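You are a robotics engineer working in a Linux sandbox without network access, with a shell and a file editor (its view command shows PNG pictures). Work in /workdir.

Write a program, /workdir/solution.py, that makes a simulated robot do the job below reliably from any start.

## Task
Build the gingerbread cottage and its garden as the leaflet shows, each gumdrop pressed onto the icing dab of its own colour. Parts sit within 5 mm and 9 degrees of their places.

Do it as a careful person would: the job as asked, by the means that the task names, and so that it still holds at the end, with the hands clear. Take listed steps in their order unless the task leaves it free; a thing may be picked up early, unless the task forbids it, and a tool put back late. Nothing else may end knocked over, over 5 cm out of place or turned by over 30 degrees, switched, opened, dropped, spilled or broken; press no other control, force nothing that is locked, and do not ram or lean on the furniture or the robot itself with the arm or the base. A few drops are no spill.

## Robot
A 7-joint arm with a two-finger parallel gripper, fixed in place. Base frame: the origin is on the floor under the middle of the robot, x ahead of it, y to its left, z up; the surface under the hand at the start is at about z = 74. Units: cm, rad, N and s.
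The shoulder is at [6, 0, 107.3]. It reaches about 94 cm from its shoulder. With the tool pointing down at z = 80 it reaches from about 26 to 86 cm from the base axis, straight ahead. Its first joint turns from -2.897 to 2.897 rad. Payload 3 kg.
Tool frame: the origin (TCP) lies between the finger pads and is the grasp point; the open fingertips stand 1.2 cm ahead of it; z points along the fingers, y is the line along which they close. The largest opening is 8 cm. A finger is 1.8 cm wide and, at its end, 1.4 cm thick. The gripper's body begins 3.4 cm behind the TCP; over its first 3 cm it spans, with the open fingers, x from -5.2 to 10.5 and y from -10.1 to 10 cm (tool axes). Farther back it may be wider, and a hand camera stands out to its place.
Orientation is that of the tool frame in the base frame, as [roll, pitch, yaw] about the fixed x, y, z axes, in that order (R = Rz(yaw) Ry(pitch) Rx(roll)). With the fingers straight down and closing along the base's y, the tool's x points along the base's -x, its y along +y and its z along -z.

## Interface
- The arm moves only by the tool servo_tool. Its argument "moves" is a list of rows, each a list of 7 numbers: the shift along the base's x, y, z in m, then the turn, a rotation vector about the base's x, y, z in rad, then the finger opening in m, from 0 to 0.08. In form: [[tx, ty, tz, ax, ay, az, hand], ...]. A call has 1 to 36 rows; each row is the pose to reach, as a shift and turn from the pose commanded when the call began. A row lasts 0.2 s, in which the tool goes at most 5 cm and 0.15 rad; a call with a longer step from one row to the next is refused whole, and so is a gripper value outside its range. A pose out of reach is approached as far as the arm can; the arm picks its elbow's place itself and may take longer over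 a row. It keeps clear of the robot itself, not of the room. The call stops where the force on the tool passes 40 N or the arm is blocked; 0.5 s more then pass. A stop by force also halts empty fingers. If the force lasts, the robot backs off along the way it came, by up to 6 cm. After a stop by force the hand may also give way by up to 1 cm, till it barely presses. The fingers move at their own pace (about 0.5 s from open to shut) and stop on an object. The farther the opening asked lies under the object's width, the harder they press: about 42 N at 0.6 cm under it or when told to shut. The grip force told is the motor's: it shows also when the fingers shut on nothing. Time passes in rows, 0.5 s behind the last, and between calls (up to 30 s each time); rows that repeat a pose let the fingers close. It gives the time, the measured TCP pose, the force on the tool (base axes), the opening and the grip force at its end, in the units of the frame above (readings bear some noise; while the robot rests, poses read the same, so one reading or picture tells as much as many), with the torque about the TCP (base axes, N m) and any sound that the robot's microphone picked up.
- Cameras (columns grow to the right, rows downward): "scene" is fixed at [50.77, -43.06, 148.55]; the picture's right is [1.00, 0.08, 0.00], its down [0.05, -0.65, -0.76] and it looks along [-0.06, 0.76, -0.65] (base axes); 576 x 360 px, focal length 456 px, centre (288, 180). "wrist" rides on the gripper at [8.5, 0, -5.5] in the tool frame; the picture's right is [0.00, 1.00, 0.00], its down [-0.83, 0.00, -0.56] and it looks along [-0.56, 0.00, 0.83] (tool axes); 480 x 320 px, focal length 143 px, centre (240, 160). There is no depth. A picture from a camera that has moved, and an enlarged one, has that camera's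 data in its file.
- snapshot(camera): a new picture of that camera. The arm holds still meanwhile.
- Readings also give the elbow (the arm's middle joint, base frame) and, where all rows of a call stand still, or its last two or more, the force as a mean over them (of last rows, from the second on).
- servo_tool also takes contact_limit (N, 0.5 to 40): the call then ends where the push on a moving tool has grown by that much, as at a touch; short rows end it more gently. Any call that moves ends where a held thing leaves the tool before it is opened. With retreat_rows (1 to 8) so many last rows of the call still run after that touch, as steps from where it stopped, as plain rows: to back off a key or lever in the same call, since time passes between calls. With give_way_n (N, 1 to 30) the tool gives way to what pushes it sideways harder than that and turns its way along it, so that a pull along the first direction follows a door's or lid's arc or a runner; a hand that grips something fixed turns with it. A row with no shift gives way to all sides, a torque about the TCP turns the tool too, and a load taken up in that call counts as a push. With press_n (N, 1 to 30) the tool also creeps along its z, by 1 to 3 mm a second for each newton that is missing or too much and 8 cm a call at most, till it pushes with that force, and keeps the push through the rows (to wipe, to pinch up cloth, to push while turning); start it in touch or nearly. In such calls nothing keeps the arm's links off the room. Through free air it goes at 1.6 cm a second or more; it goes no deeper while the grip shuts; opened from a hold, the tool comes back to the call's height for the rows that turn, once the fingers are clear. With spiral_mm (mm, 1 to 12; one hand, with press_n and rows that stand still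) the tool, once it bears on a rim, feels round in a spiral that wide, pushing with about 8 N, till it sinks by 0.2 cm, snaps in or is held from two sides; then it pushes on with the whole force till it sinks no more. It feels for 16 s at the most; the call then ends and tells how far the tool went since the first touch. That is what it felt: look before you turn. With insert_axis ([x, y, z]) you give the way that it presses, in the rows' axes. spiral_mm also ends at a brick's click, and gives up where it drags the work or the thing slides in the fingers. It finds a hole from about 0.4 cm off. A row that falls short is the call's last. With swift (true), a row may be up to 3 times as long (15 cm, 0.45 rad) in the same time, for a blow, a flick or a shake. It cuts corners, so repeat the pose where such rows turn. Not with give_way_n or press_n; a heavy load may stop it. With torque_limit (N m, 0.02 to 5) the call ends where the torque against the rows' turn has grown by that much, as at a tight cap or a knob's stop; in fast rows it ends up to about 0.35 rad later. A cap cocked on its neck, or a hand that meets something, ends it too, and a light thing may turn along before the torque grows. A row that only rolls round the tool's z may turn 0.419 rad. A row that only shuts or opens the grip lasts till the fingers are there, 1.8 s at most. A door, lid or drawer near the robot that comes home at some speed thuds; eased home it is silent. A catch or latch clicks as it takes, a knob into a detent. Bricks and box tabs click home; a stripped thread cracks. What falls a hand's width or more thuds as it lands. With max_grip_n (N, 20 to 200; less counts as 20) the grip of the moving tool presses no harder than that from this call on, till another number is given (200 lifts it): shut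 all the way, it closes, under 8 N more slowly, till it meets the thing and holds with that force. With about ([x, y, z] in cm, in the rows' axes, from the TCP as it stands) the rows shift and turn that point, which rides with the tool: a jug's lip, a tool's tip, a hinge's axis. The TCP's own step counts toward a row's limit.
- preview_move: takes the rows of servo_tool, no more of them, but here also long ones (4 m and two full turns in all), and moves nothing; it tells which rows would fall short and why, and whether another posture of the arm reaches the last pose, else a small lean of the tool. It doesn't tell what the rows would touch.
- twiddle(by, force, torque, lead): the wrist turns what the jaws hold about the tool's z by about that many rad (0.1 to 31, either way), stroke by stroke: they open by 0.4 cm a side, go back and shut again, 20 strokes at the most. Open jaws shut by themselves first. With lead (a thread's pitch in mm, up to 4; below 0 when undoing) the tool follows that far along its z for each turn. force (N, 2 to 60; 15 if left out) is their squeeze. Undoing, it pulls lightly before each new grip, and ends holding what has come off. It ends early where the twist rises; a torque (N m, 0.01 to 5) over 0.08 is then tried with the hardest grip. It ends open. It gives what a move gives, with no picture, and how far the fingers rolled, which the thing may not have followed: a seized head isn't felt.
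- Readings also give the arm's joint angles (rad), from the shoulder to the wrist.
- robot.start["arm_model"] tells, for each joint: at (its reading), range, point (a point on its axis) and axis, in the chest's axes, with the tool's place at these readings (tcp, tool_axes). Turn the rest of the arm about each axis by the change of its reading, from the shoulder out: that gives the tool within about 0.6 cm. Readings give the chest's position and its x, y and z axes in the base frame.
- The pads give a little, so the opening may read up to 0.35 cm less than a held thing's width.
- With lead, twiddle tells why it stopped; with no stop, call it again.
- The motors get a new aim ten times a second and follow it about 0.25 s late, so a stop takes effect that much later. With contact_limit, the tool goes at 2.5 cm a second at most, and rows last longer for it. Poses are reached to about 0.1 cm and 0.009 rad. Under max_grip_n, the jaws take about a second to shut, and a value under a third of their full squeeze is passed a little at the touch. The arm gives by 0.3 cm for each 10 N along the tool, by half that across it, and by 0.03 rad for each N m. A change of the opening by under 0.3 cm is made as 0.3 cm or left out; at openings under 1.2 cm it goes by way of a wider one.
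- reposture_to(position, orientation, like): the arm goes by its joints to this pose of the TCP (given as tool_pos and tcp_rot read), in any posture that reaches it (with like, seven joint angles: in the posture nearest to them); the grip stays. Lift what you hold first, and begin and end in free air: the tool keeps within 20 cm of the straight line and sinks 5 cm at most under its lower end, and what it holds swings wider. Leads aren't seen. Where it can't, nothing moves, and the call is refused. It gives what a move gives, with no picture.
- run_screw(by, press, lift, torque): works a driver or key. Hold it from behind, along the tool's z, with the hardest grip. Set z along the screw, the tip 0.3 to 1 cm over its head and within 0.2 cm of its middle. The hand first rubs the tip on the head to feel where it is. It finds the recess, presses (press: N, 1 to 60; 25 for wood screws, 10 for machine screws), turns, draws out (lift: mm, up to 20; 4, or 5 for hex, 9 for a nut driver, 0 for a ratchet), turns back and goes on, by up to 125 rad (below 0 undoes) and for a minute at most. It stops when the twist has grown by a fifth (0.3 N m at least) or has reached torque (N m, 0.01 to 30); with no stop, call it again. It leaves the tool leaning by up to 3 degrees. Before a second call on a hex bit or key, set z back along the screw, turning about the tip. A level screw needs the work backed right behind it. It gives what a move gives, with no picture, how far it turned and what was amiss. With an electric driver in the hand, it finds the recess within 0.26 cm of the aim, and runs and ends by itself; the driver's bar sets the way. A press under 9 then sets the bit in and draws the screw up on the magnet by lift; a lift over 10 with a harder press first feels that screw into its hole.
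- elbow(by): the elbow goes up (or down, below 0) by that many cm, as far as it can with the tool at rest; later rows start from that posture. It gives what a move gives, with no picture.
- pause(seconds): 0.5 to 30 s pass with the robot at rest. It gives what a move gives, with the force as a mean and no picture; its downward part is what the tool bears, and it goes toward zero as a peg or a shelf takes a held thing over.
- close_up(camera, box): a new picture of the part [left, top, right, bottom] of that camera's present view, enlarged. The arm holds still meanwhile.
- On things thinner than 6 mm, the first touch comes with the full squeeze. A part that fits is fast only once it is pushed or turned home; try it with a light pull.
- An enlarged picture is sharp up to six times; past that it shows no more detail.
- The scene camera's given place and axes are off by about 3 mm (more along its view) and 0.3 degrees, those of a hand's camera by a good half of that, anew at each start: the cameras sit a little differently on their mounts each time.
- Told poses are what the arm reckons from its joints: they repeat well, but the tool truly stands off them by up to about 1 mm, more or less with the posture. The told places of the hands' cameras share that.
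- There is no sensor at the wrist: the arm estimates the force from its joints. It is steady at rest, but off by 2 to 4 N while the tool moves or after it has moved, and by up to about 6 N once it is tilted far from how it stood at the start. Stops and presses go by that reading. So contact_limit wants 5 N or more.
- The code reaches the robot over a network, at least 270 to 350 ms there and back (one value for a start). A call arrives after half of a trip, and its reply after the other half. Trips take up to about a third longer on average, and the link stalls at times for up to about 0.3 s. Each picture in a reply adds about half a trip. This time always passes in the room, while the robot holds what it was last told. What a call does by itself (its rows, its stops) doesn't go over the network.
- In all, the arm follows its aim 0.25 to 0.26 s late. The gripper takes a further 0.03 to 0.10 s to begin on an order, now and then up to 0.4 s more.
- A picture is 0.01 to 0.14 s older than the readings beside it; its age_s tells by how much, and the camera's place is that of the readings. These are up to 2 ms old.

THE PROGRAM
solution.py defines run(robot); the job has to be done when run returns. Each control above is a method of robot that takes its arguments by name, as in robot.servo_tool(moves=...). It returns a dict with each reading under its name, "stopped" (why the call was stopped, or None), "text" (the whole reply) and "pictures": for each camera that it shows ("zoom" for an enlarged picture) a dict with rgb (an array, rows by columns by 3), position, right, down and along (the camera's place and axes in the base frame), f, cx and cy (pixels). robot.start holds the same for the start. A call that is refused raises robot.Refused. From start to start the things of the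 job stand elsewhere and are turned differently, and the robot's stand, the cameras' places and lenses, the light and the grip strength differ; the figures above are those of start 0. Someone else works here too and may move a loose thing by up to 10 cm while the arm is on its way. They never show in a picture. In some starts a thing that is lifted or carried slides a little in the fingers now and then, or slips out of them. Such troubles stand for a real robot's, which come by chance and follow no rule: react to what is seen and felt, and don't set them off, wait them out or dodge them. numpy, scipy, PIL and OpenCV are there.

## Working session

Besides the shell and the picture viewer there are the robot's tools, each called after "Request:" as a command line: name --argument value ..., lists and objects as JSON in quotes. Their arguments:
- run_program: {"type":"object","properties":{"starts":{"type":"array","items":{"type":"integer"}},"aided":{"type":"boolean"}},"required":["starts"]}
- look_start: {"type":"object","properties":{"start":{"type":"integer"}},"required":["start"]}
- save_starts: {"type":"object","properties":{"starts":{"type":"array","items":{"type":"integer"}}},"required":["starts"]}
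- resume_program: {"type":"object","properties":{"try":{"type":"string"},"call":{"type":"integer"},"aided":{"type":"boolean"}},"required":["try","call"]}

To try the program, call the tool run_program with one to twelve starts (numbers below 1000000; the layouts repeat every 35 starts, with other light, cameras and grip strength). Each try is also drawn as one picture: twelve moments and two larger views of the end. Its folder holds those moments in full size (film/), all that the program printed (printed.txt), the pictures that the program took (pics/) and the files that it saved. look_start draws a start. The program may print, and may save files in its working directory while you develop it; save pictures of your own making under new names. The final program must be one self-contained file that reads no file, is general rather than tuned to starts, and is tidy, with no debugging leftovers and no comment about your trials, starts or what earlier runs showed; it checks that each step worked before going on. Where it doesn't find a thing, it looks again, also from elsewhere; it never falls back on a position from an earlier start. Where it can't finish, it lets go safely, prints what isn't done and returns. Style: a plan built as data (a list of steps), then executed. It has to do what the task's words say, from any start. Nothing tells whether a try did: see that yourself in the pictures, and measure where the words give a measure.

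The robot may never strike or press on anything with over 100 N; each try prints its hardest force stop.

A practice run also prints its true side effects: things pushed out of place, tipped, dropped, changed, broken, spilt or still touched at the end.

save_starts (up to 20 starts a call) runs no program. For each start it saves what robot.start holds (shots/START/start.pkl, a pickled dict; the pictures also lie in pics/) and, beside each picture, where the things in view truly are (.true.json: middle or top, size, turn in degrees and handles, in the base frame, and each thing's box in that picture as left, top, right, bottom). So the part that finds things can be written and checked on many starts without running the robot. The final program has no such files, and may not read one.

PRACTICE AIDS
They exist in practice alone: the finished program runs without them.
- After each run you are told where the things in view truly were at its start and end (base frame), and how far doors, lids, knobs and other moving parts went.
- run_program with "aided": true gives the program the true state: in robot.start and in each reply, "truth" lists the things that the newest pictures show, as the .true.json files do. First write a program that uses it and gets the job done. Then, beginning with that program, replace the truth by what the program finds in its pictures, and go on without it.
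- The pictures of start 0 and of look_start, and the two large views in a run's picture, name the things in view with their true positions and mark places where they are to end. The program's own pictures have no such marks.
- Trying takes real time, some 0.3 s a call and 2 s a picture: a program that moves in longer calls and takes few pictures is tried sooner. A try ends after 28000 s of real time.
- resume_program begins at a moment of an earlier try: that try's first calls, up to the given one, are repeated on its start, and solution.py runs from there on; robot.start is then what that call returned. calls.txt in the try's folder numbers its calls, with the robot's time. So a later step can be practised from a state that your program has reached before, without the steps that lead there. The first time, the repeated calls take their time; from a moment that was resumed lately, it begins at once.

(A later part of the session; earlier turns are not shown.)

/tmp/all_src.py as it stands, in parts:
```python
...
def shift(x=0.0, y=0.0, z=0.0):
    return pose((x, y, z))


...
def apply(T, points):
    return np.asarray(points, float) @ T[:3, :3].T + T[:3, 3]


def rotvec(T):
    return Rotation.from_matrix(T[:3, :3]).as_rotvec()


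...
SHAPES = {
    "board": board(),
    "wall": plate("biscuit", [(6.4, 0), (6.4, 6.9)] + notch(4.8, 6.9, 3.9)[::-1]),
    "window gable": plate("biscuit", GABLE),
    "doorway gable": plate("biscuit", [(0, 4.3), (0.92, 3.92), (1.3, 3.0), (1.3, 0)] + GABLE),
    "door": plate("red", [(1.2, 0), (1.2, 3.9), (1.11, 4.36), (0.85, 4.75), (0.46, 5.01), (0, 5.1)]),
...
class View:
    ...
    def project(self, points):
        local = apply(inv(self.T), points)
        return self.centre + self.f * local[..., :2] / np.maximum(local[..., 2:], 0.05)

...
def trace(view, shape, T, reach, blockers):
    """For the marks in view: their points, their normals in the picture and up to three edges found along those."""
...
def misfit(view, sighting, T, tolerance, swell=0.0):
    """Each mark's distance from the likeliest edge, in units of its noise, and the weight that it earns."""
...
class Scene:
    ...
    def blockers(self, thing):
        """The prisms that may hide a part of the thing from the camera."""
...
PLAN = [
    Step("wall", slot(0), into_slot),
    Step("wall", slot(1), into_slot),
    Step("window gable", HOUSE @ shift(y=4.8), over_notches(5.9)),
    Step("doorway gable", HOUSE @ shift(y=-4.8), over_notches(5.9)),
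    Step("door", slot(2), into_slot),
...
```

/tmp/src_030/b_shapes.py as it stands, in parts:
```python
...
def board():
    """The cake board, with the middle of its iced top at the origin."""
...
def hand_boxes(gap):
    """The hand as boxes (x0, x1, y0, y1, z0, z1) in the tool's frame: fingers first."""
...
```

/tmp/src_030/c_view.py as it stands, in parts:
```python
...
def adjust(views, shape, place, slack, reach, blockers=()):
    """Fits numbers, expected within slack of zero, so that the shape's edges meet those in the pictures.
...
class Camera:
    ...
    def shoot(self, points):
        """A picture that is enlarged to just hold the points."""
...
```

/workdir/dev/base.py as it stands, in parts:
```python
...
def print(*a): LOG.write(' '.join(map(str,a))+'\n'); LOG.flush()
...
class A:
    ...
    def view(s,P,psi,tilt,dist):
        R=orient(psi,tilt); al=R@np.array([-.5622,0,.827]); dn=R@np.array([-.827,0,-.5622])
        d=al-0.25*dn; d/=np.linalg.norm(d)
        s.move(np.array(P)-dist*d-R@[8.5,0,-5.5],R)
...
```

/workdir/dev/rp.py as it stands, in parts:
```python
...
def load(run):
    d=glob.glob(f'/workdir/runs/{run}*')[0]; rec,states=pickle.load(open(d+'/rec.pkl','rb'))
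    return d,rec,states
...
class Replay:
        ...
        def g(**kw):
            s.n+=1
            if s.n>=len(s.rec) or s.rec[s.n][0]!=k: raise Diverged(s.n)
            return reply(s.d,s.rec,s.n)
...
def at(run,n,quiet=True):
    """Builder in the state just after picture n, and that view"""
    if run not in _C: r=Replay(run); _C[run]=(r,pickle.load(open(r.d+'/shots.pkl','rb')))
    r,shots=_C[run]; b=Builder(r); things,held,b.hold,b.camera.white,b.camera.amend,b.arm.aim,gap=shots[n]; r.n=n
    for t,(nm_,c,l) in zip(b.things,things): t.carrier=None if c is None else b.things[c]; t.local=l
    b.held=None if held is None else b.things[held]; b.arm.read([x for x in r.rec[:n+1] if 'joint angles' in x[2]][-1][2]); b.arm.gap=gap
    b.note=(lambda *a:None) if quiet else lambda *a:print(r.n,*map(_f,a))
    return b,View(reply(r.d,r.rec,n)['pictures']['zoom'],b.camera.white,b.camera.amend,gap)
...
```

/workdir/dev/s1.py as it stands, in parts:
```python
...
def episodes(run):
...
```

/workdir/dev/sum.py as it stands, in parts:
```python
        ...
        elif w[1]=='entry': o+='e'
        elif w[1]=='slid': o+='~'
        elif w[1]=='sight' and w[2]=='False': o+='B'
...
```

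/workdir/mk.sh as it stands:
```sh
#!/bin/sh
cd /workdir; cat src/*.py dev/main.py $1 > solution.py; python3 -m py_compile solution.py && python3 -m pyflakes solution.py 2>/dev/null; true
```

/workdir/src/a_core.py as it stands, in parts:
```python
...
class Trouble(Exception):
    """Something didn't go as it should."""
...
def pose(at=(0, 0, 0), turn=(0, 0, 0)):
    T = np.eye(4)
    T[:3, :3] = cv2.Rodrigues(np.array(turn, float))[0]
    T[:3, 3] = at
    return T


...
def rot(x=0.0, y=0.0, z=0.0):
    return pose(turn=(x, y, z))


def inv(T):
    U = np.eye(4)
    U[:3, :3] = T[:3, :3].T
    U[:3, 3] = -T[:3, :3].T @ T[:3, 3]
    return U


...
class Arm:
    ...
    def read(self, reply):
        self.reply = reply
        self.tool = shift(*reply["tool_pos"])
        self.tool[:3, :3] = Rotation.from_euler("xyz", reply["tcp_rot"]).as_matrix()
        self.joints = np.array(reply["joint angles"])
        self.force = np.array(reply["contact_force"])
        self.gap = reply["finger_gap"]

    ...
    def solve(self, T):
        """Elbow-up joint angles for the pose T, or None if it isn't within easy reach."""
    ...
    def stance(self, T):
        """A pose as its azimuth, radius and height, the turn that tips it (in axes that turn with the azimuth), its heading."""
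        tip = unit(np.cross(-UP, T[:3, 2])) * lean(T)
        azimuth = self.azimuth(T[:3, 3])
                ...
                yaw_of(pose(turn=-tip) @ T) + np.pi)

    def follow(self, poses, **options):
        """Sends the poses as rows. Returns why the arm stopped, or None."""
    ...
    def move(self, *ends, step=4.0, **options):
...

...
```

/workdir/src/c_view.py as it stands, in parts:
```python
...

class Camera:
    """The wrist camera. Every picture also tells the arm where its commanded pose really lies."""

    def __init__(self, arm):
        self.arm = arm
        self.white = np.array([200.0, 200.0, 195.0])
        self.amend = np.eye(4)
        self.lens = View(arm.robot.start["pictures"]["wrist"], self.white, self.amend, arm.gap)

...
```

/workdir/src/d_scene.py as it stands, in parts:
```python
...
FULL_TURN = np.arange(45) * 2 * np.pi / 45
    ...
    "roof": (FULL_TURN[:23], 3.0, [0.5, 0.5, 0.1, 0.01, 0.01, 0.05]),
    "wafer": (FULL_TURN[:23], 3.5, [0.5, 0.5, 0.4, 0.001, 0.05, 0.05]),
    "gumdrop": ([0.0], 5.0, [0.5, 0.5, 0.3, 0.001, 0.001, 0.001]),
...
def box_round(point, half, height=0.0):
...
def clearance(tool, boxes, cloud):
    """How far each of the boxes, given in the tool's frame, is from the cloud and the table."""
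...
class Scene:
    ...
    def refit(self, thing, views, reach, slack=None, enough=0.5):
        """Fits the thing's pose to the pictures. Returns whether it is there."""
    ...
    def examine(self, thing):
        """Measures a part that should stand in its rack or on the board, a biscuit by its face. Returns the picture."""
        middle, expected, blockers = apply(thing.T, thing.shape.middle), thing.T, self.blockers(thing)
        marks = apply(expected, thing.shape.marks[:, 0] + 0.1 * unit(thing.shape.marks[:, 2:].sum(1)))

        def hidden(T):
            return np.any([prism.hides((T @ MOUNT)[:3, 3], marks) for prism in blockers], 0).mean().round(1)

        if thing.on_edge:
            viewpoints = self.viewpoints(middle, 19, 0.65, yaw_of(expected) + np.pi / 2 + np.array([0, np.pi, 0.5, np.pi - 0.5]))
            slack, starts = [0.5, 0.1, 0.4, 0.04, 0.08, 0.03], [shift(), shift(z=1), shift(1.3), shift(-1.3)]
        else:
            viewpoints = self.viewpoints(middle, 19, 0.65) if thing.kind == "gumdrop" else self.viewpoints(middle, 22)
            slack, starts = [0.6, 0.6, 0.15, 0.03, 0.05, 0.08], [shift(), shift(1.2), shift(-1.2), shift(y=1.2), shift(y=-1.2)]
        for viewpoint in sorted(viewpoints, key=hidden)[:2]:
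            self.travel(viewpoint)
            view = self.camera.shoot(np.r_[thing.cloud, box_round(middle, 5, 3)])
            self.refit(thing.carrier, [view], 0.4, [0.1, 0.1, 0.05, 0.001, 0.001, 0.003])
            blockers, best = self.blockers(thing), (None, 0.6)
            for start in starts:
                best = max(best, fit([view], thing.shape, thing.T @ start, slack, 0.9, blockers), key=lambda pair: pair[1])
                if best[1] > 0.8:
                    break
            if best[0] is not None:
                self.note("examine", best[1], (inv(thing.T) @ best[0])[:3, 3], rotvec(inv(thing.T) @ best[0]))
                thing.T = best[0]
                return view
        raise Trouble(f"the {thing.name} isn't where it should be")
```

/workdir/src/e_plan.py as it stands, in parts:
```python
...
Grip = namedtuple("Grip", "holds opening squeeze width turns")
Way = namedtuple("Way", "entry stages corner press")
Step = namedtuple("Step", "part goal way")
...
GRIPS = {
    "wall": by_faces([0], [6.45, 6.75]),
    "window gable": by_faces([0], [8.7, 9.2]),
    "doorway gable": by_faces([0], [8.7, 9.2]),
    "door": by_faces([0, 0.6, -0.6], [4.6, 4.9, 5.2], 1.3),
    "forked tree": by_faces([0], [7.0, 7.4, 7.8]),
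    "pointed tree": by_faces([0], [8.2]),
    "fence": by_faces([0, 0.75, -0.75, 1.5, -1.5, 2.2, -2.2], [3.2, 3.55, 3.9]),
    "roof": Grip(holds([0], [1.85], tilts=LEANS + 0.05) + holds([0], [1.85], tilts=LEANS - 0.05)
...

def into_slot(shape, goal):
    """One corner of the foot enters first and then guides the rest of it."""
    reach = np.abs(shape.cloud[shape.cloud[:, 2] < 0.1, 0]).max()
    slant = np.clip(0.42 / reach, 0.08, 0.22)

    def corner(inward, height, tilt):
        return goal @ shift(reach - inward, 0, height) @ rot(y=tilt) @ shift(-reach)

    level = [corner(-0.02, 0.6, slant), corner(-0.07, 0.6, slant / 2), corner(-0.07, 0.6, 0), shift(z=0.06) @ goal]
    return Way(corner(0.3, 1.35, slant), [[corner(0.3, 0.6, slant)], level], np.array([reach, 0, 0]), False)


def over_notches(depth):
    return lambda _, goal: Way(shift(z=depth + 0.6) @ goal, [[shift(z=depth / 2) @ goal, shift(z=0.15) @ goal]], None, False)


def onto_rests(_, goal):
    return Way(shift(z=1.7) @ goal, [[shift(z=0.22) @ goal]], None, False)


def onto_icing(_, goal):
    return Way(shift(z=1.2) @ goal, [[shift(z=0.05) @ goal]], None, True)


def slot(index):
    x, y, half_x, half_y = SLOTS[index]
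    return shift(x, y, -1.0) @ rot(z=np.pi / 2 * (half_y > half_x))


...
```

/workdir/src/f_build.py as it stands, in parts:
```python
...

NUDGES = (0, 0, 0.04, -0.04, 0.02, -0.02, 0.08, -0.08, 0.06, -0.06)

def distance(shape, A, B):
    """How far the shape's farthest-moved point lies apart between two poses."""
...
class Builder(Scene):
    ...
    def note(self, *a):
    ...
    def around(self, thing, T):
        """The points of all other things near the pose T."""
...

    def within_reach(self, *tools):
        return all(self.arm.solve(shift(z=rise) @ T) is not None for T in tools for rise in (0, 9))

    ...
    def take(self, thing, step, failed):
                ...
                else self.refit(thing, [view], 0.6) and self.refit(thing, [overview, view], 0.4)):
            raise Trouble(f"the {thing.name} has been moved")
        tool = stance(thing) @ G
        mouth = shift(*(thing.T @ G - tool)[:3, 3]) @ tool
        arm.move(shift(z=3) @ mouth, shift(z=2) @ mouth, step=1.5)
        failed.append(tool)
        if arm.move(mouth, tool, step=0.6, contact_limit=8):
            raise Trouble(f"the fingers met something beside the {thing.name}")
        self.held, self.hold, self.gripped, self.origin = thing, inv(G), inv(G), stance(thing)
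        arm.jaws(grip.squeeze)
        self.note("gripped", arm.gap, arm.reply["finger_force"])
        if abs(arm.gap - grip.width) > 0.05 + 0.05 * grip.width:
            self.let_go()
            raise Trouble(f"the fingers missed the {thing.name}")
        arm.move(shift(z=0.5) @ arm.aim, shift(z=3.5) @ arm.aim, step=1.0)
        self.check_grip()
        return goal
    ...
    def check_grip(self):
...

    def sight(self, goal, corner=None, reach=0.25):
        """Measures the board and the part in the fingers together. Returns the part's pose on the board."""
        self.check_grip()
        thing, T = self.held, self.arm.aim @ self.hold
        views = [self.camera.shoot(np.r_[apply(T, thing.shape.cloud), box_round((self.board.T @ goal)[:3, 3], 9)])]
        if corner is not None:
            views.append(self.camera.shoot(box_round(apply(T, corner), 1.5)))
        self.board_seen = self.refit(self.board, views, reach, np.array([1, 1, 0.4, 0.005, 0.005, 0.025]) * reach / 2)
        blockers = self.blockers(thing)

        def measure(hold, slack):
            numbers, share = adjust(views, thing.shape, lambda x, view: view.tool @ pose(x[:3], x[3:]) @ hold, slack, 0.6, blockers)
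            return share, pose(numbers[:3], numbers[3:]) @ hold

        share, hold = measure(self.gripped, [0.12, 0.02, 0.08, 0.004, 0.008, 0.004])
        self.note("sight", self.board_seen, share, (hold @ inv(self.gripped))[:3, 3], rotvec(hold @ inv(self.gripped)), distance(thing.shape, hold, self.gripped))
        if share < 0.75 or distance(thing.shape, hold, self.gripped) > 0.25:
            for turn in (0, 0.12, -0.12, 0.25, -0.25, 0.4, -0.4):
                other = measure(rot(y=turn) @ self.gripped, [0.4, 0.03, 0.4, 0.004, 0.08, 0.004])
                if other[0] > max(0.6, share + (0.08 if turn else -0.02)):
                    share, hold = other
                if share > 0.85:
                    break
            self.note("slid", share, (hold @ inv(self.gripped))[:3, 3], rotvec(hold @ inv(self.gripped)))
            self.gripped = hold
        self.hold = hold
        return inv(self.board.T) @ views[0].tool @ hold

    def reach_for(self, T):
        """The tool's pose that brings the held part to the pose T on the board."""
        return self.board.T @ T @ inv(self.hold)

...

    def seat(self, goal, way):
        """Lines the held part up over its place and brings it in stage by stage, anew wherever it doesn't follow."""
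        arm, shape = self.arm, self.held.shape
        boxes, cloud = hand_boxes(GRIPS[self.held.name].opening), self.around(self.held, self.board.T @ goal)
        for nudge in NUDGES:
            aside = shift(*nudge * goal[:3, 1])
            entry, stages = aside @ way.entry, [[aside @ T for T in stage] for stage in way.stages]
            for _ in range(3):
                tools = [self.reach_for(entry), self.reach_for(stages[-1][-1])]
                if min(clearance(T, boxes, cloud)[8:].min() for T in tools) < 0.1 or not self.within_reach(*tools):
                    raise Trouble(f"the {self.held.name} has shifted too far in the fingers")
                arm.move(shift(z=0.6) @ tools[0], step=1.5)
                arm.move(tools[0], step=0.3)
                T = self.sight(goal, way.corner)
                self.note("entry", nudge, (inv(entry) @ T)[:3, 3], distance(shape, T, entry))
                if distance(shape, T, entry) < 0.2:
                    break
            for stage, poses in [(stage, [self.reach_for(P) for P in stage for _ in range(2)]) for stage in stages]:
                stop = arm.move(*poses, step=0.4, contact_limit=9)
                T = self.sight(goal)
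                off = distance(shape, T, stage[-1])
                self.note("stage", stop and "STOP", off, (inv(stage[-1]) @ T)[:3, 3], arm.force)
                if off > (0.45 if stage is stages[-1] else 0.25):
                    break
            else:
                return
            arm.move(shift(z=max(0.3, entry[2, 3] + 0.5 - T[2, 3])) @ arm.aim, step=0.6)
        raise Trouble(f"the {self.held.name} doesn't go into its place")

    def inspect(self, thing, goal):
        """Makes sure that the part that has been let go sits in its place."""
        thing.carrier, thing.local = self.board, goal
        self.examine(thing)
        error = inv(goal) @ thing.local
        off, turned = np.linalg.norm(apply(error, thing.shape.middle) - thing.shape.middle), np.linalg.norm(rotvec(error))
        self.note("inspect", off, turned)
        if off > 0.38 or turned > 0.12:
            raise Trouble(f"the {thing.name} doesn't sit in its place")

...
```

```bash
cd /workdir/dev && cat > s2.py <<'EOF'
from s1 import *
out=[]
DR=np.arange(-.3,1.0,.025)
for run in sorted(os.path.basename(r) for k in ('028','030','031') for r in glob.glob(f'/workdir/runs/{k}*')):
    for ep in episodes(run):
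        name=ep[0][1]; sh=SHAPES[name]; nominal=ep[0][3]
        for i,(n,_,tool,hold,t) in enumerate(ep[:3]):
            if i==2 and ep[1][0]!=n-1: continue
            b,v=at(run,n); b.hold=nominal; P=v.tool@nominal; dz=apply(P,sh.middle)[2]-t['centre'][2]
            sg=trace(v,sh,shift(z=-.3)@P,.7,b.blockers(b.held))
            if sg is None: continue
            sc=[[misfit(v,sg,shift(z=-d)@P,tol)[1].sum() for d in DR] for tol in (.03,.06)]
            out.append((run,n,i,name,dz,np.array(sc),len(sg['points'])))
pickle.dump(out,open('/tmp/s2.pkl','wb'))
EOF
time python3 s2.py; python3 - <<'EOF'
import pickle,numpy as np,collections
out=pickle.load(open('/tmp/s2.pkl','rb')); DR=np.arange(-.3,1.0,.025)
G=collections.defaultdict(list)
for run,n,i,name,dz,sc,m in out: G[(name.split()[-1] if 'tree' not in name else name,i)].append((run,n,dz,sc[0],m))
for k in sorted(G):
    o=''; E=[]
    for run,n,dz,sc,m in G[k]:
        d=DR[sc.argmax()]; z=sc[np.abs(DR)<.11].max(); gain=sc.max()-z
        E.append(d-dz)
        if abs(d-dz)>.17 or dz>.17: o+=f' {run[1:3]}/{run[9:]}:{n} {dz:.2f}>{d:.2f}(+{gain:.1f}/{z:.0f})'
    print(k,len(G[k]),f'med {np.median(E):.2f} mad {np.median(np.abs(E-np.median(E))):.2f}',o[:330])
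EOF
```

```text
('door', 0) 13 med -0.02 mad 0.08  28/38:122 0.19>0.10(+0.0/18) 30/70:119 0.09>-0.30(+2.5/27) 31/105:125 0.01>0.68(+1.3/38)
('door', 1) 13 med 0.01 mad 0.08  31/108:125 0.01>0.60(+4.7/36)
('door', 2) 13 med 0.06 mad 0.12  28/38:126 0.17>0.98(+0.5/7) 31/105:129 0.01>0.20(+0.1/16) 31/106:126 -0.06>-0.30(+0.0/3) 31/107:126 0.01>0.65(+0.4/16) 31/108:126 0.01>0.45(+3.3/36)
('fence', 0) 21 med -0.07 mad 0.04  28/38:291 0.16>-0.05(+0.0/16) 30/76:263 0.17>0.15(+0.3/61)
('fence', 1) 21 med 0.01 mad 0.05  28/38:294 0.44>-0.05(+0.0/16) 31/105:287 0.09>-0.20(+0.1/26) 31/110:259 -0.02>-0.25(+0.2/27)
('fence', 2) 21 med 0.02 mad 0.16  28/38:295 0.44>-0.30(+0.0/7) 28/38:358 0.01>-0.30(+2.3/22) 28/68:252 0.00>0.28(+0.1/23) 30/70:313 0.01>0.98(+1.3/14) 31/105:288 0.09>-0.30(+0.2/15) 31/107:281 0.14>0.55(+0.2/15) 31/108:260 -0.04>0.70(+0.3/18) 31/108:285 0.09>0.98(+1.1/16) 31/108:356 -0.07>-0.30(+0.1/17) 31/109:261 0.03>0.20(+0.7/38) 31/110:260 -0.01>0.28(+0.0/1
('forked tree', 0) 12 med -0.01 mad 0.04  28/61:203 0.02>0.48(+0.7/54)
('forked tree', 1) 12 med -0.01 mad 0.03  28/61:206 0.03>0.48(+0.7/58) 28/68:208 -0.05>0.98(+3.1/48) 31/106:238 -0.08>0.98(+1.4/37)
('forked tree', 2) 12 med -0.01 mad 0.07  31/108:215 0.12>0.73(+2.2/19)
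('gable', 0) 26 med -0.06 mad 0.05  28/61:96 0.04>-0.30(+0.5/49) 28/68:78 0.04>0.30(+0.5/56) 28/68:100 0.42>0.35(+6.5/50) 30/70:77 -0.06>-0.30(+0.1/55) 30/74:101 0.61>0.58(+6.1/50) 31/106:79 -0.00>0.30(+0.0/49) 31/109:79 -0.07>0.23(+0.6/47)
('gable', 1) 26 med -0.04 mad 0.02  28/68:81 0.08>0.38(+1.3/50) 28/68:103 0.43>0.38(+7.0/46) 30/74:104 0.64>0.58(+9.1/47) 31/106:82 0.01>0.45(+3.7/50) 31/106:103 -0.02>0.40(+0.3/51)
('gumdrop', 0) 24 med 0.01 mad 0.04  28/50:316 -0.17>0.03(+0.0/10)
('gumdrop', 1) 24 med 0.03 mad 0.05  31/107:333 0.18>0.15(+2.9/7)
('pointed tree', 0) 11 med -0.03 mad 0.07  28/38:255 0.67>0.63(+4.6/50) 28/68:228 0.42>0.98(+7.9/49) 31/105:238 0.05>-0.17(+1.1/65) 31/107:256 0.04>0.65(+2.7/67) 31/109:236 0.10>-0.15(+0.3/58) 31/110:235 0.69>0.65(+10.3/68)
('pointed tree', 1) 11 med 0.06 mad 0.11  28/38:258 0.63>0.63(+3.5/46) 28/61:230 0.09>0.93(+1.4/37) 28/68:231 0.42>0.98(+6.6/30) 31/105:241 0.06>0.58(+1.2/39) 31/108:238 0.06>0.50(+0.8/54) 31/110:238 0.70>0.65(+7.0/47)
('roof', 0) 25 med -0.00 mad 0.05  28/68:144 0.27>0.50(+32.2/12) 30/76:145 0.18>0.13(+13.9/76) 30/76:174 0.31>0.40(+38.3/16) 31/107:170 0.49>0.78(+12.8/21) 31/110:145 0.59>0.93(+18.1/10)
('roof', 1) 25 med 0.02 mad 0.06  28/68:147 0.20>0.50(+25.1/15) 30/76:148 0.26>0.13(+9.9/82) 30/76:177 0.31>0.40(+34.5/15) 31/107:173 0.52>0.78(+26.2/9) 31/110:148 0.64>0.90(+19.2/10)
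('wafer', 0) 13 med -0.07 mad 0.07  28/50:181 0.23>0.15(+3.0/39) 30/76:195 0.21>0.08(+0.0/37) 31/106:187 0.25>0.03(+0.0/9) 31/106:214 0.39>-0.30(+9.6/9)
('wafer', 1) 12 med -0.10 mad 0.04  28/50:184 0.27>0.15(+5.9/28) 30/76:198 0.21>0.08(+0.0/40) 31/106:217 0.38>-0.27(+9.7/9) 31/110:192 0.26>0.15(+2.6/34)
('wall', 0) 26 med 0.03 mad 0.06  28/50:54 -0.02>0.18(+1.0/103) 28/68:30 0.02>0.25(+4.5/105) 28/68:54 -0.05>0.35(+4.8/96) 30/74:30 0.37>0.40(+9.6/100) 30/74:54 -0.06>0.23(+2.9/96) 31/106:30 0.01>0.20(+0.2/110) 31/109:53 0.04>0.28(+4.8/88)
('wall', 1) 26 med -0.00 mad 0.04  28/50:34 -0.04>0.20(+4.0/135) 28/61:33 0.02>0.38(+0.3/96) 28/68:33 0.05>0.23(+4.0/127) 28/68:57 0.01>0.23(+1.5/104) 30/74:33 0.32>0.28(+9.2/103) 30/74:57 -0.04>0.20(+1.0/99) 31/109:56 0.01>0.20(+0.9/103)
('wall', 2) 26 med -0.07 mad 0.18  28/38:34 0.05>-0.30(+1.8/36) 28/38:58 0.03>-0.15(+0.0/45) 28/50:35 -0.03>0.98(+5.1/44) 28/61:57 -0.05>-0.30(+1.9/46) 30/74:34 0.32>-0.30(+0.3/43) 30/74:58 -0.03>-0.30(+2.5/45) 31/105:36 0.04>0.35(+0.6/44) 31/106:34 -0.02>-0.30(+2.7/42) 31/109:57 0.02>-0.27(+2.3/34) 31/110:33 0.06>0.25(+0.7/61) 31/110:58 -0.05>-0.30(+3.2/48)
real	0m14.994s
user	0m12.705s
sys	0m0.496s
```

```bash
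cd /workdir/dev && cat > s3.py <<'EOF'
from s1 import *
import collections
G=collections.defaultdict(list)
DR=np.arange(-.3,1.0,.025)
def scan(v,sh,hold,bl):
    sg=trace(v,sh,v.tool@shift(z=.3)@hold,.7,bl)
    if sg is None: return None
    at_=lambda d:(v.project(apply(v.tool@shift(z=d)@hold,sg['points']))*sg['normal']).sum(1)
    E=np.array([at_(d) for d in DR]); sens=np.abs(E[-1]-E[0])/1.3/sg['zoom']
    ok=sg['outline']&(sens>.3)
    gaps=(E[:,:,None]-sg['found'])/(sg['zoom']*sens+1e-6)[:,None]
    sc=(sg['merit']/(1+(gaps/.08)**2)**2).max(2)[:,ok].sum(1)
    return sc,ok.sum()
for run in sorted(os.path.basename(r) for k in ('028','030','031') for r in glob.glob(f'/workdir/runs/{k}*')):
    for ep in episodes(run):
        name=ep[0][1]; sh=SHAPES[name]; nominal=ep[0][3]
        if name in('roof',) or 'gum' in name: continue
        for i,(n,_,tool,hold,t) in enumerate(ep[:2]):
            b,v=at(run,n); b.hold=nominal; P=v.tool@nominal; dz=apply(P,sh.middle)[2]-t['centre'][2]
            r=scan(v,sh,nominal,b.blockers(b.held))
            if r: G[(name.split()[-1] if 'tree' not in name else name,i)].append((run,n,dz,*r))
for k in sorted(G):
    o=''; E=[]
    for run,n,dz,sc,m in G[k]:
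        d=DR[sc.argmax()]; z=sc[np.abs(DR)<.13].max(); gain=sc.max()-z
        E.append(d-dz)
        if abs(d-dz)>.17 or dz>.2: o+=f' {run[1:3]}/{run[9:]}:{n} {dz:.2f}>{d:.2f}({sc.max():.1f}/{z:.1f}/{m})'
    print(k,len(G[k]),f'med {np.median(E):.2f} mad {np.median(np.abs(E-np.median(E))):.2f} top {np.median([g[3].max() for g in G[k]]):.1f}',o[:400])
EOF
python3 s3.py
```

```text
('door', 0) 13 med -0.02 mad 0.06 top 3.3  28/61:118 0.10>-0.07(2.0/2.0/6)
('door', 1) 13 med -0.01 mad 0.06 top 2.9  28/38:125 0.16>0.43(1.2/1.0/6)
('fence', 0) 21 med -0.07 mad 0.05 top 4.0  28/38:291 0.16>0.43(2.0/1.4/15) 30/76:263 0.17>-0.02(3.0/3.0/6) 31/105:284 0.02>-0.20(7.1/4.1/15)
('fence', 1) 21 med -0.01 mad 0.03 top 3.6  28/38:294 0.44>-0.05(3.0/3.0/15)
('forked tree', 0) 12 med 0.02 mad 0.02 top 5.0 
('forked tree', 1) 12 med -0.01 mad 0.03 top 4.4 
('gable', 0) 26 med -0.06 mad 0.05 top 2.9  28/68:78 0.04>-0.30(2.9/2.9/6) 28/68:100 0.42>0.35(3.9/0.1/6) 30/74:101 0.61>0.58(2.9/0.0/3) 30/76:78 0.01>0.93(0.1/0.0/6)
('gable', 1) 26 med -0.05 mad 0.02 top 2.9  28/68:81 0.08>-0.30(3.0/2.9/6) 28/68:103 0.43>0.38(3.3/0.0/6) 30/74:104 0.64>0.58(2.9/0.0/3) 31/106:82 0.01>-0.25(2.2/1.5/3)
('pointed tree', 0) 11 med -0.01 mad 0.05 top 3.0  28/38:255 0.67>0.73(3.0/0.0/9) 28/68:228 0.42>0.48(2.0/0.1/9) 31/105:238 0.05>-0.20(2.9/1.1/12) 31/109:236 0.10>-0.15(2.0/1.6/11) 31/110:235 0.69>0.65(3.2/0.0/12)
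('pointed tree', 1) 11 med 0.03 mad 0.04 top 2.7  28/38:258 0.63>0.73(2.0/0.0/9) 28/68:231 0.42>0.48(1.6/0.1/9) 31/105:241 0.06>-0.15(0.1/0.1/8) 31/110:238 0.70>0.65(3.0/0.0/9)
('wafer', 0) 13 med -0.07 mad 0.07 top 5.7  28/50:181 0.23>0.15(5.4/5.1/10) 30/76:195 0.21>0.08(6.7/6.7/10) 31/106:187 0.25>0.00(3.6/3.6/7) 31/106:214 0.39>0.25(2.7/1.8/10)
('wafer', 1) 12 med -0.05 mad 0.06 top 5.9  28/50:184 0.27>0.23(5.2/3.1/10) 30/76:198 0.21>0.08(6.0/6.0/10) 31/106:217 0.38>0.28(2.2/2.0/10) 31/110:192 0.26>0.15(6.0/5.3/10)
('wall', 0) 26 med -0.02 mad 0.04 top 3.4  30/74:30 0.37>0.25(3.0/0.3/9)
('wall', 1) 26 med -0.03 mad 0.03 top 3.8  30/74:33 0.32>0.28(3.1/0.3/9)
```

```bash
cd /workdir && python3 - <<'EOF'
def edit(path,*pairs):
    s=open(path).read()
    for a,b in zip(pairs[::2],pairs[1::2]):
        assert a in s,(path,a)
        s=s.replace(a,b,1)
    open(path,'w').write(s)
def between(path,a,b,new):
    s=open(path).read(); i=s.index(a); j=s.index(b,i); open(path,'w').write(s[:i]+new+s[j:])
open('/workdir/dev/ed.py','w').write('''
def edit(path,*pairs):
    path='/workdir/src/'+path; s=open(path).read()
    for a,b in zip(pairs[::2],pairs[1::2]):
        assert a in s,(path,a)
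        s=s.replace(a,b,1)
    open(path,'w').write(s)
def between(path,a,b,new):
    path='/workdir/src/'+path; s=open(path).read(); i=s.index(a); j=s.index(b,i); open(path,'w').write(s[:i]+new+s[j:])
A,B,C,D,E,F='a_core.py b_shapes.py c_view.py d_scene.py e_plan.py f_build.py'.split()
''')
C,D,E,F='src/c_view.py','src/d_scene.py','src/e_plan.py','src/f_build.py'
edit(C,'''class Camera:''','''def slide(view, shape, hold, low, high, blockers):
    """How far, from low to high, a held part has slid out along the fingers, going by the ends of its outline."""
    slides = np.arange(low, high, 0.025)
    sighting = trace(view, shape, view.tool @ shift(z=slides.mean()) @ hold, np.ptp(slides) / 2 + 0.1, blockers)
    if sighting is None:
        return 0.0
    expected = np.array([(view.project(apply(view.tool @ shift(z=z) @ hold, sighting["points"])) * sighting["normal"]).sum(1)
                         for z in slides])
    rate = np.abs(expected[-1] - expected[0]) / np.ptp(slides) + 1e-6
    gaps = (expected[..., None] - sighting["found"]) / rate[:, None]
    votes = (sighting["merit"] / (1 + (gaps / 0.08) ** 2) ** 2).max(2)
    scores = votes[:, sighting["outline"] & (rate > 0.3 * sighting["zoom"])].sum(1)
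    return slides[scores.argmax()] if scores.max() > scores[np.abs(slides) < 0.13].max() + 0.9 else 0.0


class Camera:''')
edit(D,'"wafer": (FULL_TURN[:23], 3.5, [0.5, 0.5, 0.4, 0.001, 0.05, 0.05])','"wafer": (FULL_TURN[:23], 3.5, [0.5, 0.5, 0.06, 0.001, 0.02, 0.05])',
'''[shift(), shift(z=1), shift(1.3), shift(-1.3)]
''','''[shift(), shift(z=1), shift(1.3), shift(-1.3)]
            starts += [shift(-2 * tilt, 0, 0.5) @ rot(y=tilt) for tilt in (0.2, -0.2, 0.4, -0.4)]
''')
edit(E,'Way = namedtuple("Way", "entry stages corner press")','Way = namedtuple("Way", "entry descent play finish corner press", defaults=(0.45, (), None, False))',
'[4.6, 4.9, 5.2], 1.3','[4.75, 5.0, 5.25], 1.3','[7.0, 7.4, 7.8]','[7.6, 7.9]','[3.2, 3.55, 3.9]','[3.65, 3.3, 3.9]')
between(E,'def into_slot','def slot(','''def into_slot(shape, goal):
    """One corner of the foot enters first and guides the rest. The part drops the last bit, as bending snaps it."""
    reach = np.abs(shape.cloud[shape.cloud[:, 2] < 0.1, 0]).max()
    slant = np.clip(0.42 / reach, 0.08, 0.22)

    def corner(inward, height, tilt):
        return goal @ shift(reach - inward, 0, height) @ rot(y=tilt) @ shift(-reach)

    level = [corner(-0.02, 0.6, slant), corner(-0.06, 0.57, slant / 2), corner(-0.06, 0.5, 0)]
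    return Way(corner(0.3, 1.35, slant), [corner(0.3, 0.6, slant)], 0.27, level, np.array([reach, 0, 0]))


def over_notches(depth):
    return lambda _, goal: Way(shift(z=depth + 0.6) @ goal, [shift(z=depth / 2) @ goal, shift(z=0.2) @ goal])


def onto_rests(_, goal):
    return Way(shift(z=1.7) @ goal, [shift(z=0.22) @ goal])


def onto_icing(_, goal):
    return Way(shift(z=1.2) @ goal, [shift(z=0.05) @ goal], press=True)


''')
edit(F,'NUDGES = (0, 0, 0.04, -0.04, 0.02, -0.02, 0.08, -0.08, 0.06, -0.06)','NUDGES = (0, 0, 0.04, -0.04, 0.08, -0.08)',
'''        self.held, self.hold, self.gripped, self.origin = thing, inv(G), inv(G), stance(thing)''','''        self.held, self.hold, self.gripped, self.origin = thing, inv(G), inv(G), stance(thing)''')
between(F,'    def sight(','    def reach_for','''    def sight(self, goal, corner=None, reach=0.25, slides=(-0.1, 1.0)):
        """Measures the board and the part in the fingers together. Returns the part's pose on the board."""
        self.check_grip()
        thing, T = self.held, self.arm.aim @ self.hold
        views = [self.camera.shoot(np.r_[apply(T, thing.shape.cloud), box_round((self.board.T @ goal)[:3, 3], 9)])]
        if corner is not None:
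            views.append(self.camera.shoot(box_round(apply(T, corner), 1.5)))
        self.board_seen = self.refit(self.board, views, reach, np.array([1, 1, 0.4, 0.005, 0.005, 0.025]) * reach / 2)
        blockers = self.blockers(thing)
        slid = slide(views[0], thing.shape, self.gripped, *slides, blockers[1:])
        self.gripped = shift(z=slid) @ self.gripped
        slack = [0.08, 0.02, 0.08, 0.004, 0.006 if thing.on_edge else 0.03, 0.004]
        numbers, share = adjust(views, thing.shape, lambda x, view: view.tool @ pose(x[:3], x[3:]) @ self.gripped, slack, 0.35, blockers)
        self.hold = pose(numbers[:3], numbers[3:]) @ self.gripped
        self.note("slid" if slid else "sight", self.board_seen, slid, share, numbers[:3], numbers[3:])
        return inv(self.board.T) @ views[0].tool @ self.hold

''')
between(F,'    def seat(','    def inspect','''    def guide(self, poses):
        """Moves the held part through the poses, gently and no farther than to a touch."""
        return self.arm.move(*(self.reach_for(T) for T in poses for _ in range(2)), step=0.4, contact_limit=9)

    def line_up(self, goal, way, aside):
        """Brings the held part to the start of its way in."""
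        boxes, cloud = hand_boxes(GRIPS[self.held.name].opening), self.around(self.held, self.board.T @ goal)
        for _ in range(3):
            tools = [self.reach_for(aside @ T) for T in (way.entry, *way.descent, *way.finish)]
            if min(clearance(T, boxes, cloud)[8:].min() for T in tools) < 0.1 or not self.within_reach(*tools, rises=[0]):
                raise Trouble(f"the {self.held.name} has shifted too far in the fingers")
            self.arm.move(shift(z=0.6) @ tools[0], step=1.5)
            self.arm.move(tools[0], step=0.3)
            T = self.sight(goal, way.corner)
            self.note("entry", aside[:3, 3], (inv(aside @ way.entry) @ T)[:3, 3], distance(self.held.shape, T, aside @ way.entry))
            if distance(self.held.shape, T, aside @ way.entry) < 0.2:
                return

    def seat(self, goal, way):
        """Brings the held part into its place, anew and a little to the side wherever it doesn't follow."""
        for nudge in NUDGES:
            aside = shift(*nudge * goal[:3, 1])
            self.line_up(goal, way, aside)
            stop = self.guide(aside @ T for T in way.descent)
            T = self.sight(goal, slides=(-0.8, 0.15))
            self.note("stage", stop and "STOP", distance(self.held.shape, T, aside @ way.descent[-1]), (inv(aside @ way.descent[-1]) @ T)[:3, 3], self.arm.force)
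            if distance(self.held.shape, T, aside @ way.descent[-1]) < way.play:
                self.guide(aside @ T for T in way.finish)
                return
            self.arm.move(shift(z=max(0.3, way.entry[2, 3] + 0.5 - T[2, 3])) @ self.arm.aim, step=0.6)
        raise Trouble(f"the {self.held.name} doesn't go into its place")

''')
edit(F,'''    def within_reach(self, *tools):
        return all(self.arm.solve(shift(z=rise) @ T) is not None for T in tools for rise in (0, 9))''','''    def within_reach(self, *tools, rises=(0, 9)):
        return all(self.arm.solve(shift(z=rise) @ T) is not None for T in tools for rise in rises)''')
EOF
cat > dev/s4.py <<'EOF'
from s1 import *
import collections
G=collections.defaultdict(list)
for run in sorted(os.path.basename(r) for k in ('028','030','031') for r in glob.glob(f'/workdir/runs/{k}*')):
    log=open(f'/workdir/runs/{run}/log.txt').read().split('\n'); stages={int(l.split()[0]):l for l in log if ' stage ' in l}
    for ep in episodes(run):
        name=ep[0][1]; sh=SHAPES[name]; hold=ep[0][3]; seen=0
        for i,(n,_,tool,_h,t) in enumerate(ep):
            if i>1 and n not in stages: continue
            b,v=at(run,n); b.hold=hold; bl=b.blockers(b.held)
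            d=slide(v,sh,hold,*((-.8,.15) if n in stages else (-.1,1.)),bl[1:]); hold=shift(z=d)@hold
            x,share=adjust([v],sh,lambda x,view:view.tool@pose(x[:3],x[3:])@hold,[0.08,0.02,0.08,0.004,0.006 if b.held.on_edge else .03,0.004],.35,bl)
            P=v.tool@pose(x[:3],x[3:])@hold; e=apply(P,sh.middle)-t['centre']
            G[name.split()[-1] if 'tree' not in name else name].append((run,n,n in stages,d,e[2],np.hypot(*e[:2]),share))
            if n in stages: break
for k,L in G.items():
    print(k,len(L),f'z {np.median([abs(x[4]) for x in L]):.2f} xy {np.median([x[5] for x in L]):.2f}',' '.join(f"{r[1:3]}/{r[9:]}:{n}{'S' if s else ''} d{d:.2f} e{e:.2f},{h:.2f}|" for r,n,s,d,e,h,q in L if d or abs(e)>.2 or h>.3)[:700])
EOF
cd dev && python3 s4.py
```

```text
wall 78 z 0.04 xy 0.15 28/50:37S d-0.80 e0.72,0.09| 28/68:36S d-0.80 e0.69,0.04| 30/74:30 d0.25 e0.12,0.22| 30/76:32 d0.00 e0.07,0.33| 30/76:35S d0.00 e0.07,0.36| 30/76:53 d0.00 e0.06,0.34| 30/76:56 d0.00 e0.11,0.37| 31/107:35S d-0.80 e0.71,0.16| 31/107:60S d-0.80 e0.73,0.17| 31/110:35S d-0.80 e0.76,0.24|
gable 78 z 0.05 xy 0.15 28/68:100 d0.35 e0.06,0.09| 30/74:101 d0.57 e0.05,0.16| 30/76:83S d0.00 e0.11,0.32|
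door 39 z 0.04 xy 0.15 28/38:122 d0.22 e0.04,0.44| 28/38:125 d0.00 e-0.01,0.49| 28/38:128S d-0.42 e0.04,0.14| 28/50:124S d-0.75 e0.52,0.75| 30/76:120 d0.00 e-0.05,0.30| 31/107:128S d-0.78 e0.42,0.51|
roof 75 z 0.04 xy 0.14 28/68:144 d0.42 e-0.04,0.07| 30/76:145 d0.00 e0.07,0.30| 30/76:150S d0.00 e0.07,0.34| 30/76:174 d0.32 e0.08,0.21| 31/107:170 d0.52 e0.01,0.13| 31/107:173 d0.15 e0.00,0.12| 31/110:145 d0.60 e0.03,0.14|
wafer 37 z 0.07 xy 0.15 28/50:181 d0.22 e0.04,0.13| 28/68:183 d0.00 e-0.02,0.40| 28/68:186 d0.00 e-0.10,0.47| 28/68:188S d0.00 e-0.08,0.37| 30/76:200S d0.00 e0.20,0.29| 31/106:187 d0.00 e0.21,0.32| 31/106:214 d0.00 e0.36,0.09| 31/106:217 d0.00 e0.40,0.14| 31/106:219S d0.00 e0.36,0.25| 31/110:189 d0.25 e-0.01,0.18|
forked tree 36 z 0.04 xy 0.16 28/61:209S d0.00 e-0.06,0.35| 31/105:218S d-0.25 e0.19,0.16|
pointed tree 33 z 0.03 xy 0.15 28/38:255 d0.72 e-0.03,0.10| 28/38:260S d-0.42 e-0.10,0.17| 28/68:228 d0.47 e-0.07,0.03| 30/76:242 d0.00 e0.07,0.33| 30/76:247S d0.00 e0.02,0.31| 31/110:235 d0.65 e0.03,0.14| 31/110:240S d-0.25 e0.01,0.15|
fence 63 z 0.05 xy 0.15 28/38:291 d0.00 e0.16,1.25| 28/38:294 d0.00 e0.45,1.19| 28/38:297S d0.00 e0.41,1.27| 31/108:262S d-0.40 e0.35,0.05|
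gumdrop 72 z 0.04 xy 0.16 28/50:316 d0.00 e-0.24,0.45| 28/50:319 d0.00 e-0.15,0.49| 28/50:321S d0.00 e-0.12,0.51| 31/109:316S d-0.15 e0.08,0.16|
```

```bash
cd /workdir/dev && python3 - <<'EOF'
from ed import *
between(F,'    def sight(','    def reach_for','''    def sight(self, goal, corner=None, reach=0.25, pushed=False):
        """Measures the board and the part in the fingers together. Returns the part's pose on the board.

        On its way the part may have slid out along the fingers; pushed against something, it may have turned, too.
        """
        self.check_grip()
        thing, T = self.held, self.arm.aim @ self.hold
        views = [self.camera.shoot(np.r_[apply(T, thing.shape.cloud), box_round((self.board.T @ goal)[:3, 3], 9)])]
        if corner is not None:
            views.append(self.camera.shoot(box_round(apply(T, corner), 1.5)))
        self.board_seen = self.refit(self.board, views, reach, np.array([1, 1, 0.4, 0.005, 0.005, 0.025]) * reach / 2)
        blockers = self.blockers(thing)

        def measure(hold, along, turn, scope):
            numbers, share = adjust(views, thing.shape, lambda x, view: view.tool @ pose(x[:3], x[3:]) @ hold,
                                    [along, 0.02, along, 0.004, turn, 0.004], scope, blockers)
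            return share, pose(numbers[:3], numbers[3:]) @ hold

        if pushed:
            share, hold = measure(self.hold, 0.12, 0.01, 0.6)
            if share < 0.75 or distance(thing.shape, hold, self.hold) > 0.2:
                for turn in (0, 0.08, -0.08, 0.16, -0.16):
                    other = measure(rot(y=turn) @ self.hold, 0.3, 0.06, 0.6)
                    if other[0] > max(0.6, share + (0.08 if turn else -0.02)):
                        share, hold = other
                self.note("pushed", share, (hold @ inv(self.hold))[:3, 3], rotvec(hold @ inv(self.hold)))
                self.gripped = hold
        else:
            slid = slide(views[0], thing.shape, self.gripped, blockers)
            self.gripped = shift(z=slid) @ self.gripped
            share, hold = measure(self.gripped, 0.08, 0.006 if thing.on_edge else 0.03, 0.35)
            self.note("slid" if slid else "sight", self.board_seen, slid, share, (hold @ inv(self.gripped))[:3, 3], rotvec(hold @ inv(self.gripped)))
        self.hold = hold
        return inv(self.board.T) @ views[0].tool @ hold

''')
edit(F,'self.sight(goal, slides=(-0.8, 0.15))','self.sight(goal, pushed=True)')
edit(C,'def slide(view, shape, hold, low, high, blockers):','def slide(view, shape, hold, blockers):','"""How far, from low to high, a held','"""How far a held','np.arange(low, high, 0.025)','np.arange(-0.1, 1.0, 0.025)',
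'shift(z=slides.mean()) @ hold, np.ptp(slides) / 2 + 0.1, blockers','shift(z=0.35) @ hold, 0.7, blockers')
EOF
cat > x_miss.py <<'EOF'

NUDGES=(0.2,0,0,0.04,-0.04)
PLAN[:]=[PLAN[k] for k in (0,1,4,8,10,11)]
EOF
sed -i "s/elif w\[1\]=='slid': o+='~'/elif w[1]=='slid': o+=f'~{float(w[3]):.1f}'\n        elif w[1]=='pushed': o+='p'/" sum.py; cd ..; ./mk.sh dev/x_miss.py
```

```text
(no output)
```

Request:
run_program --starts '[111,112,113]' --aided true

```text
start 111: the program ran to its end; ended at 155 s after 80 calls; force stops 0; side effects: none; picture: runs/037_start111/film.png
truly, at the start (base frame, cm): iced cake board middle [70.0, 0.0, 75.1], turned -90.0 degrees; gingerbread side wall middle [74.9, 25.5, 78.2], turned -2.0 degrees; doorway gable middle [75.1, 33.1, 79.7], turned -2.0 degrees; gingerbread roof panel middle [57.9, 25.5, 75.0], turned -130.0 degrees; gingerbread fence middle [77.9, -20.6, 76.9], turned -3.0 degrees; gingerbread side wall middle [74.8, 21.7, 78.2], turned -2.0 degrees; window gable middle [75.0, 29.3, 79.7], turned -2.0 degrees; gingerbread roof panel middle [61.5, 51.3, 75.0], turned 39.0 degrees; gingerbread fence middle [77.7, -24.2, 76.9], turned -3.0 degrees; forked tree half middle [77.2, -35.0, 78.8], turned -3.0 degrees; pointed tree half middle [77.4, -31.4, 79.1], turned -3.0 degrees; red gingerbread door middle [77.6, -27.8, 77.3], turned -3.0 degrees; wafer roll middle [58.7, -18.9, 74.7], turned 99.0 degrees; red gumdrop middle [62.9, -30.2, 75.5], turned -71.0 degrees; yellow gumdrop middle [61.5, -39.4, 75.5], turned -123.0 degrees; green gumdrop middle [69.7, -24.8, 75.5], turned -116.0 degrees
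truly, at the end (base frame, cm): iced cake board middle [70.0, 0.0, 75.1], turned -90.0 degrees; gingerbread side wall middle [74.9, 25.5, 78.2], turned -2.0 degrees; doorway gable middle [75.1, 33.1, 79.7], turned -2.0 degrees; gingerbread roof panel middle [57.9, 25.5, 75.0], turned -130.0 degrees; gingerbread fence middle [77.9, -20.6, 76.9], turned -3.0 degrees; gingerbread side wall middle [73.5, 5.2, 76.3], turned 178.0 degrees; window gable middle [75.0, 29.3, 79.7], turned -2.0 degrees; gingerbread roof panel middle [61.5, 51.3, 75.0], turned 39.0 degrees; gingerbread fence middle [77.7, -24.2, 76.9], turned -3.0 degrees; forked tree half middle [77.2, -35.0, 78.8], turned -3.0 degrees; pointed tree half middle [77.4, -31.4, 79.1], turned -3.0 degrees; red gingerbread door middle [77.6, -27.8, 77.3], turned -3.0 degrees; wafer roll middle [58.7, -18.9, 74.7], turned 99.0 degrees; red gumdrop middle [62.9, -30.2, 75.5], turned -71.0 degrees; yellow gumdrop middle [61.5, -39.4, 75.5], turned -123.0 degrees; green gumdrop middle [69.7, -24.8, 75.5], turned -116.0 degrees
Stopped because the wall isn't where it should be. Not done: wall, wall, door, forked tree, fence, fence.

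start 112: the program ran to its end; ended at 153 s after 79 calls; force stops 0; side effects: none; picture: runs/037_start112/film.png
truly, at the start (base frame, cm): iced cake board middle [42.8, 43.3, 75.1], turned -51.0 degrees; gingerbread side wall middle [24.8, 60.1, 78.2], turned 39.0 degrees; doorway gable middle [20.1, 66.0, 79.7], turned 39.0 degrees; gingerbread roof panel middle [-1.6, 68.9, 75.0], turned -123.0 degrees; gingerbread fence middle [67.7, 30.5, 76.9], turned 41.0 degrees; gingerbread side wall middle [27.2, 57.1, 78.2], turned 39.0 degrees; window gable middle [22.4, 63.0, 79.7], turned 39.0 degrees; gingerbread roof panel middle [13.4, 79.7, 75.0], turned -24.0 degrees; gingerbread fence middle [70.1, 27.8, 76.9], turned 41.0 degrees; forked tree half middle [77.2, 19.6, 78.8], turned 41.0 degrees; pointed tree half middle [74.8, 22.4, 79.1], turned 41.0 degrees; red gingerbread door middle [72.5, 25.1, 77.3], turned 41.0 degrees; wafer roll middle [77.1, 8.7, 74.7], turned 158.0 degrees; red gumdrop middle [69.1, 3.1, 75.0], turned -178.0 degrees; yellow gumdrop middle [37.1, 25.6, 75.0], turned -160.0 degrees; green gumdrop middle [56.9, 13.6, 75.5], turned -89.0 degrees
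truly, at the end (base frame, cm): iced cake board middle [42.8, 43.3, 75.1], turned -51.0 degrees; gingerbread side wall middle [24.8, 60.1, 78.2], turned 39.0 degrees; doorway gable middle [20.1, 66.0, 79.7], turned 39.0 degrees; gingerbread roof panel middle [-1.6, 68.9, 75.0], turned -123.0 degrees; gingerbread fence middle [67.7, 30.5, 76.9], turned 41.0 degrees; gingerbread side wall middle [42.3, 49.5, 76.3], turned 37.0 degrees; window gable middle [22.4, 63.0, 79.7], turned 39.0 degrees; gingerbread roof panel middle [13.4, 79.7, 75.0], turned -24.0 degrees; gingerbread fence middle [70.1, 27.8, 76.9], turned 41.0 degrees; forked tree half middle [77.2, 19.6, 78.8], turned 41.0 degrees; pointed tree half middle [74.8, 22.4, 79.1], turned 41.0 degrees; red gingerbread door middle [72.5, 25.1, 77.3], turned 41.0 degrees; wafer roll middle [77.1, 8.7, 74.7], turned 158.0 degrees; red gumdrop middle [69.1, 3.1, 75.0], turned -178.0 degrees; yellow gumdrop middle [37.1, 25.6, 75.0], turned -160.0 degrees; green gumdrop middle [56.9, 13.6, 75.5], turned -89.0 degrees
Stopped because the wall isn't where it should be. Not done: wall, wall, door, forked tree, fence, fence.

start 113: the program ran to its end; ended at 213 s after 105 calls; force stops 0; side effects: none; picture: runs/037_start113/film.png
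truly, at the start (base frame, cm): iced cake board middle [52.5, 47.0, 75.1], turned -41.0 degrees; gingerbread side wall middle [39.8, 69.0, 78.2], turned 47.0 degrees; doorway gable middle [34.3, 74.2, 79.7], turned 47.0 degrees; gingerbread roof panel middle [21.1, 51.2, 75.0], turned 78.0 degrees; gingerbread fence middle [69.8, 32.5, 76.9], turned 40.0 degrees; gingerbread side wall middle [42.5, 66.3, 78.2], turned 47.0 degrees; window gable middle [37.0, 71.6, 79.7], turned 47.0 degrees; gingerbread roof panel middle [17.7, 82.7, 75.0], turned 156.0 degrees; gingerbread fence middle [72.1, 29.8, 76.9], turned 40.0 degrees; forked tree half middle [79.0, 21.5, 78.8], turned 40.0 degrees; pointed tree half middle [76.7, 24.3, 79.1], turned 40.0 degrees; red gingerbread door middle [74.4, 27.0, 77.3], turned 40.0 degrees; wafer roll middle [78.0, 35.0, 74.7], turned 46.0 degrees; red gumdrop middle [58.7, 15.0, 75.0], turned 66.0 degrees; yellow gumdrop middle [53.8, 12.9, 75.0], turned 153.0 degrees; green gumdrop middle [65.9, 4.6, 75.0], turned 110.0 degrees
truly, at the end (base frame, cm): iced cake board middle [52.5, 47.0, 75.1], turned -41.0 degrees; gingerbread side wall middle [57.3, 47.6, 76.4], turned -133.0 degrees; doorway gable middle [34.3, 74.2, 79.7], turned 47.0 degrees; gingerbread roof panel middle [21.1, 51.2, 75.0], turned 78.0 degrees; gingerbread side wall middle [48.2, 55.3, 78.4], turned -131.0 degrees; window gable middle [37.0, 71.6, 79.7], turned 47.0 degrees; gingerbread roof panel middle [17.7, 82.7, 75.0], turned 156.0 degrees; forked tree half middle [79.0, 21.5, 78.8], turned 40.0 degrees; pointed tree half middle [76.7, 24.3, 79.1], turned 40.0 degrees; red gingerbread door middle [74.4, 27.0, 77.3], turned 40.0 degrees; red gumdrop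 middle [58.7, 15.0, 75.0], turned 66.0 degrees; yellow gumdrop middle [53.8, 12.9, 75.0], turned 153.0 degrees; green gumdrop middle [65.9, 4.6, 75.0], turned 110.0 degrees; purple gumdrop middle [86.6, 12.5, 75.0], turned 179.0 degrees; blue sweet tile middle [67.0, 18.9, 74.5], turned -45.0 degrees
Stopped because the wall isn't where it should be. Not done: wall, door, forked tree, fence, fence.
```

```bash
cd /workdir; for s in 111 112 113; do grep -E 'entry|stage|pushed|STOP' runs/037_start$s/log.txt | cut -c1-130; done; cd dev; python3 - <<'EOF'
from s1 import *
for s in (111,112,113):
    for ep in episodes(f'037_start{s}'): print(s,[(n,t['centre'][2],t['tilt']) for n,_,_,_,t in ep], ep[0][3][:3,3], rotvec(ep[0][3]@rot(y=np.pi)))
EOF
python3 v1.py 037_start111 31-37; cp ../pics/m.png ../pics/m1.png
```

```text
34 entry [-0.2 0.0 0.0] [0.144 -0.044 -0.042] 0.176
36 stage None 0.164 [0.117 0.024 -0.026] [-2.0 0.4 2.2]
33 entry [-0.2 0.0 0.0] [0.074 -0.081 0.008] 0.117
35 stage None 0.184 [0.11 0.074 0.025] [0.1 -1.5 0.9]
34 entry [-0.2 0.0 0.0] [0.053 -0.013 -0.024] 0.093
36 stage None 0.094 [-0.055 -0.039 -0.006] [0.5 -0.3 -0.3]
59 entry [-0.2 0.0 0.0] [0.073 -0.016 0.053] 0.112
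61 stage None 0.084 [0.051 -0.014 -0.013] [0.5 -1.0 1.7]
111 [(30, 83.3, 4), (33, 80.3, 4), (34, 80.3, 4), (36, 79.6, 1)] [0.   0.   7.05] [0.    0.    3.142]
112 [(29, 83.2, 5), (32, 80.3, 5), (33, 80.3, 5), (35, 79.6, 1)] [0.   0.   7.05] [0.    0.    3.142]
113 [(30, 83.3, 5), (33, 80.2, 4), (34, 80.2, 4), (36, 79.5, 5)] [0.   0.   7.05] [0.    0.    3.142]
113 [(55, 87.4, 5), (58, 80.3, 5), (59, 80.3, 5), (61, 79.6, 1)] [0.   0.   7.05] [0.    0.    3.142]
```

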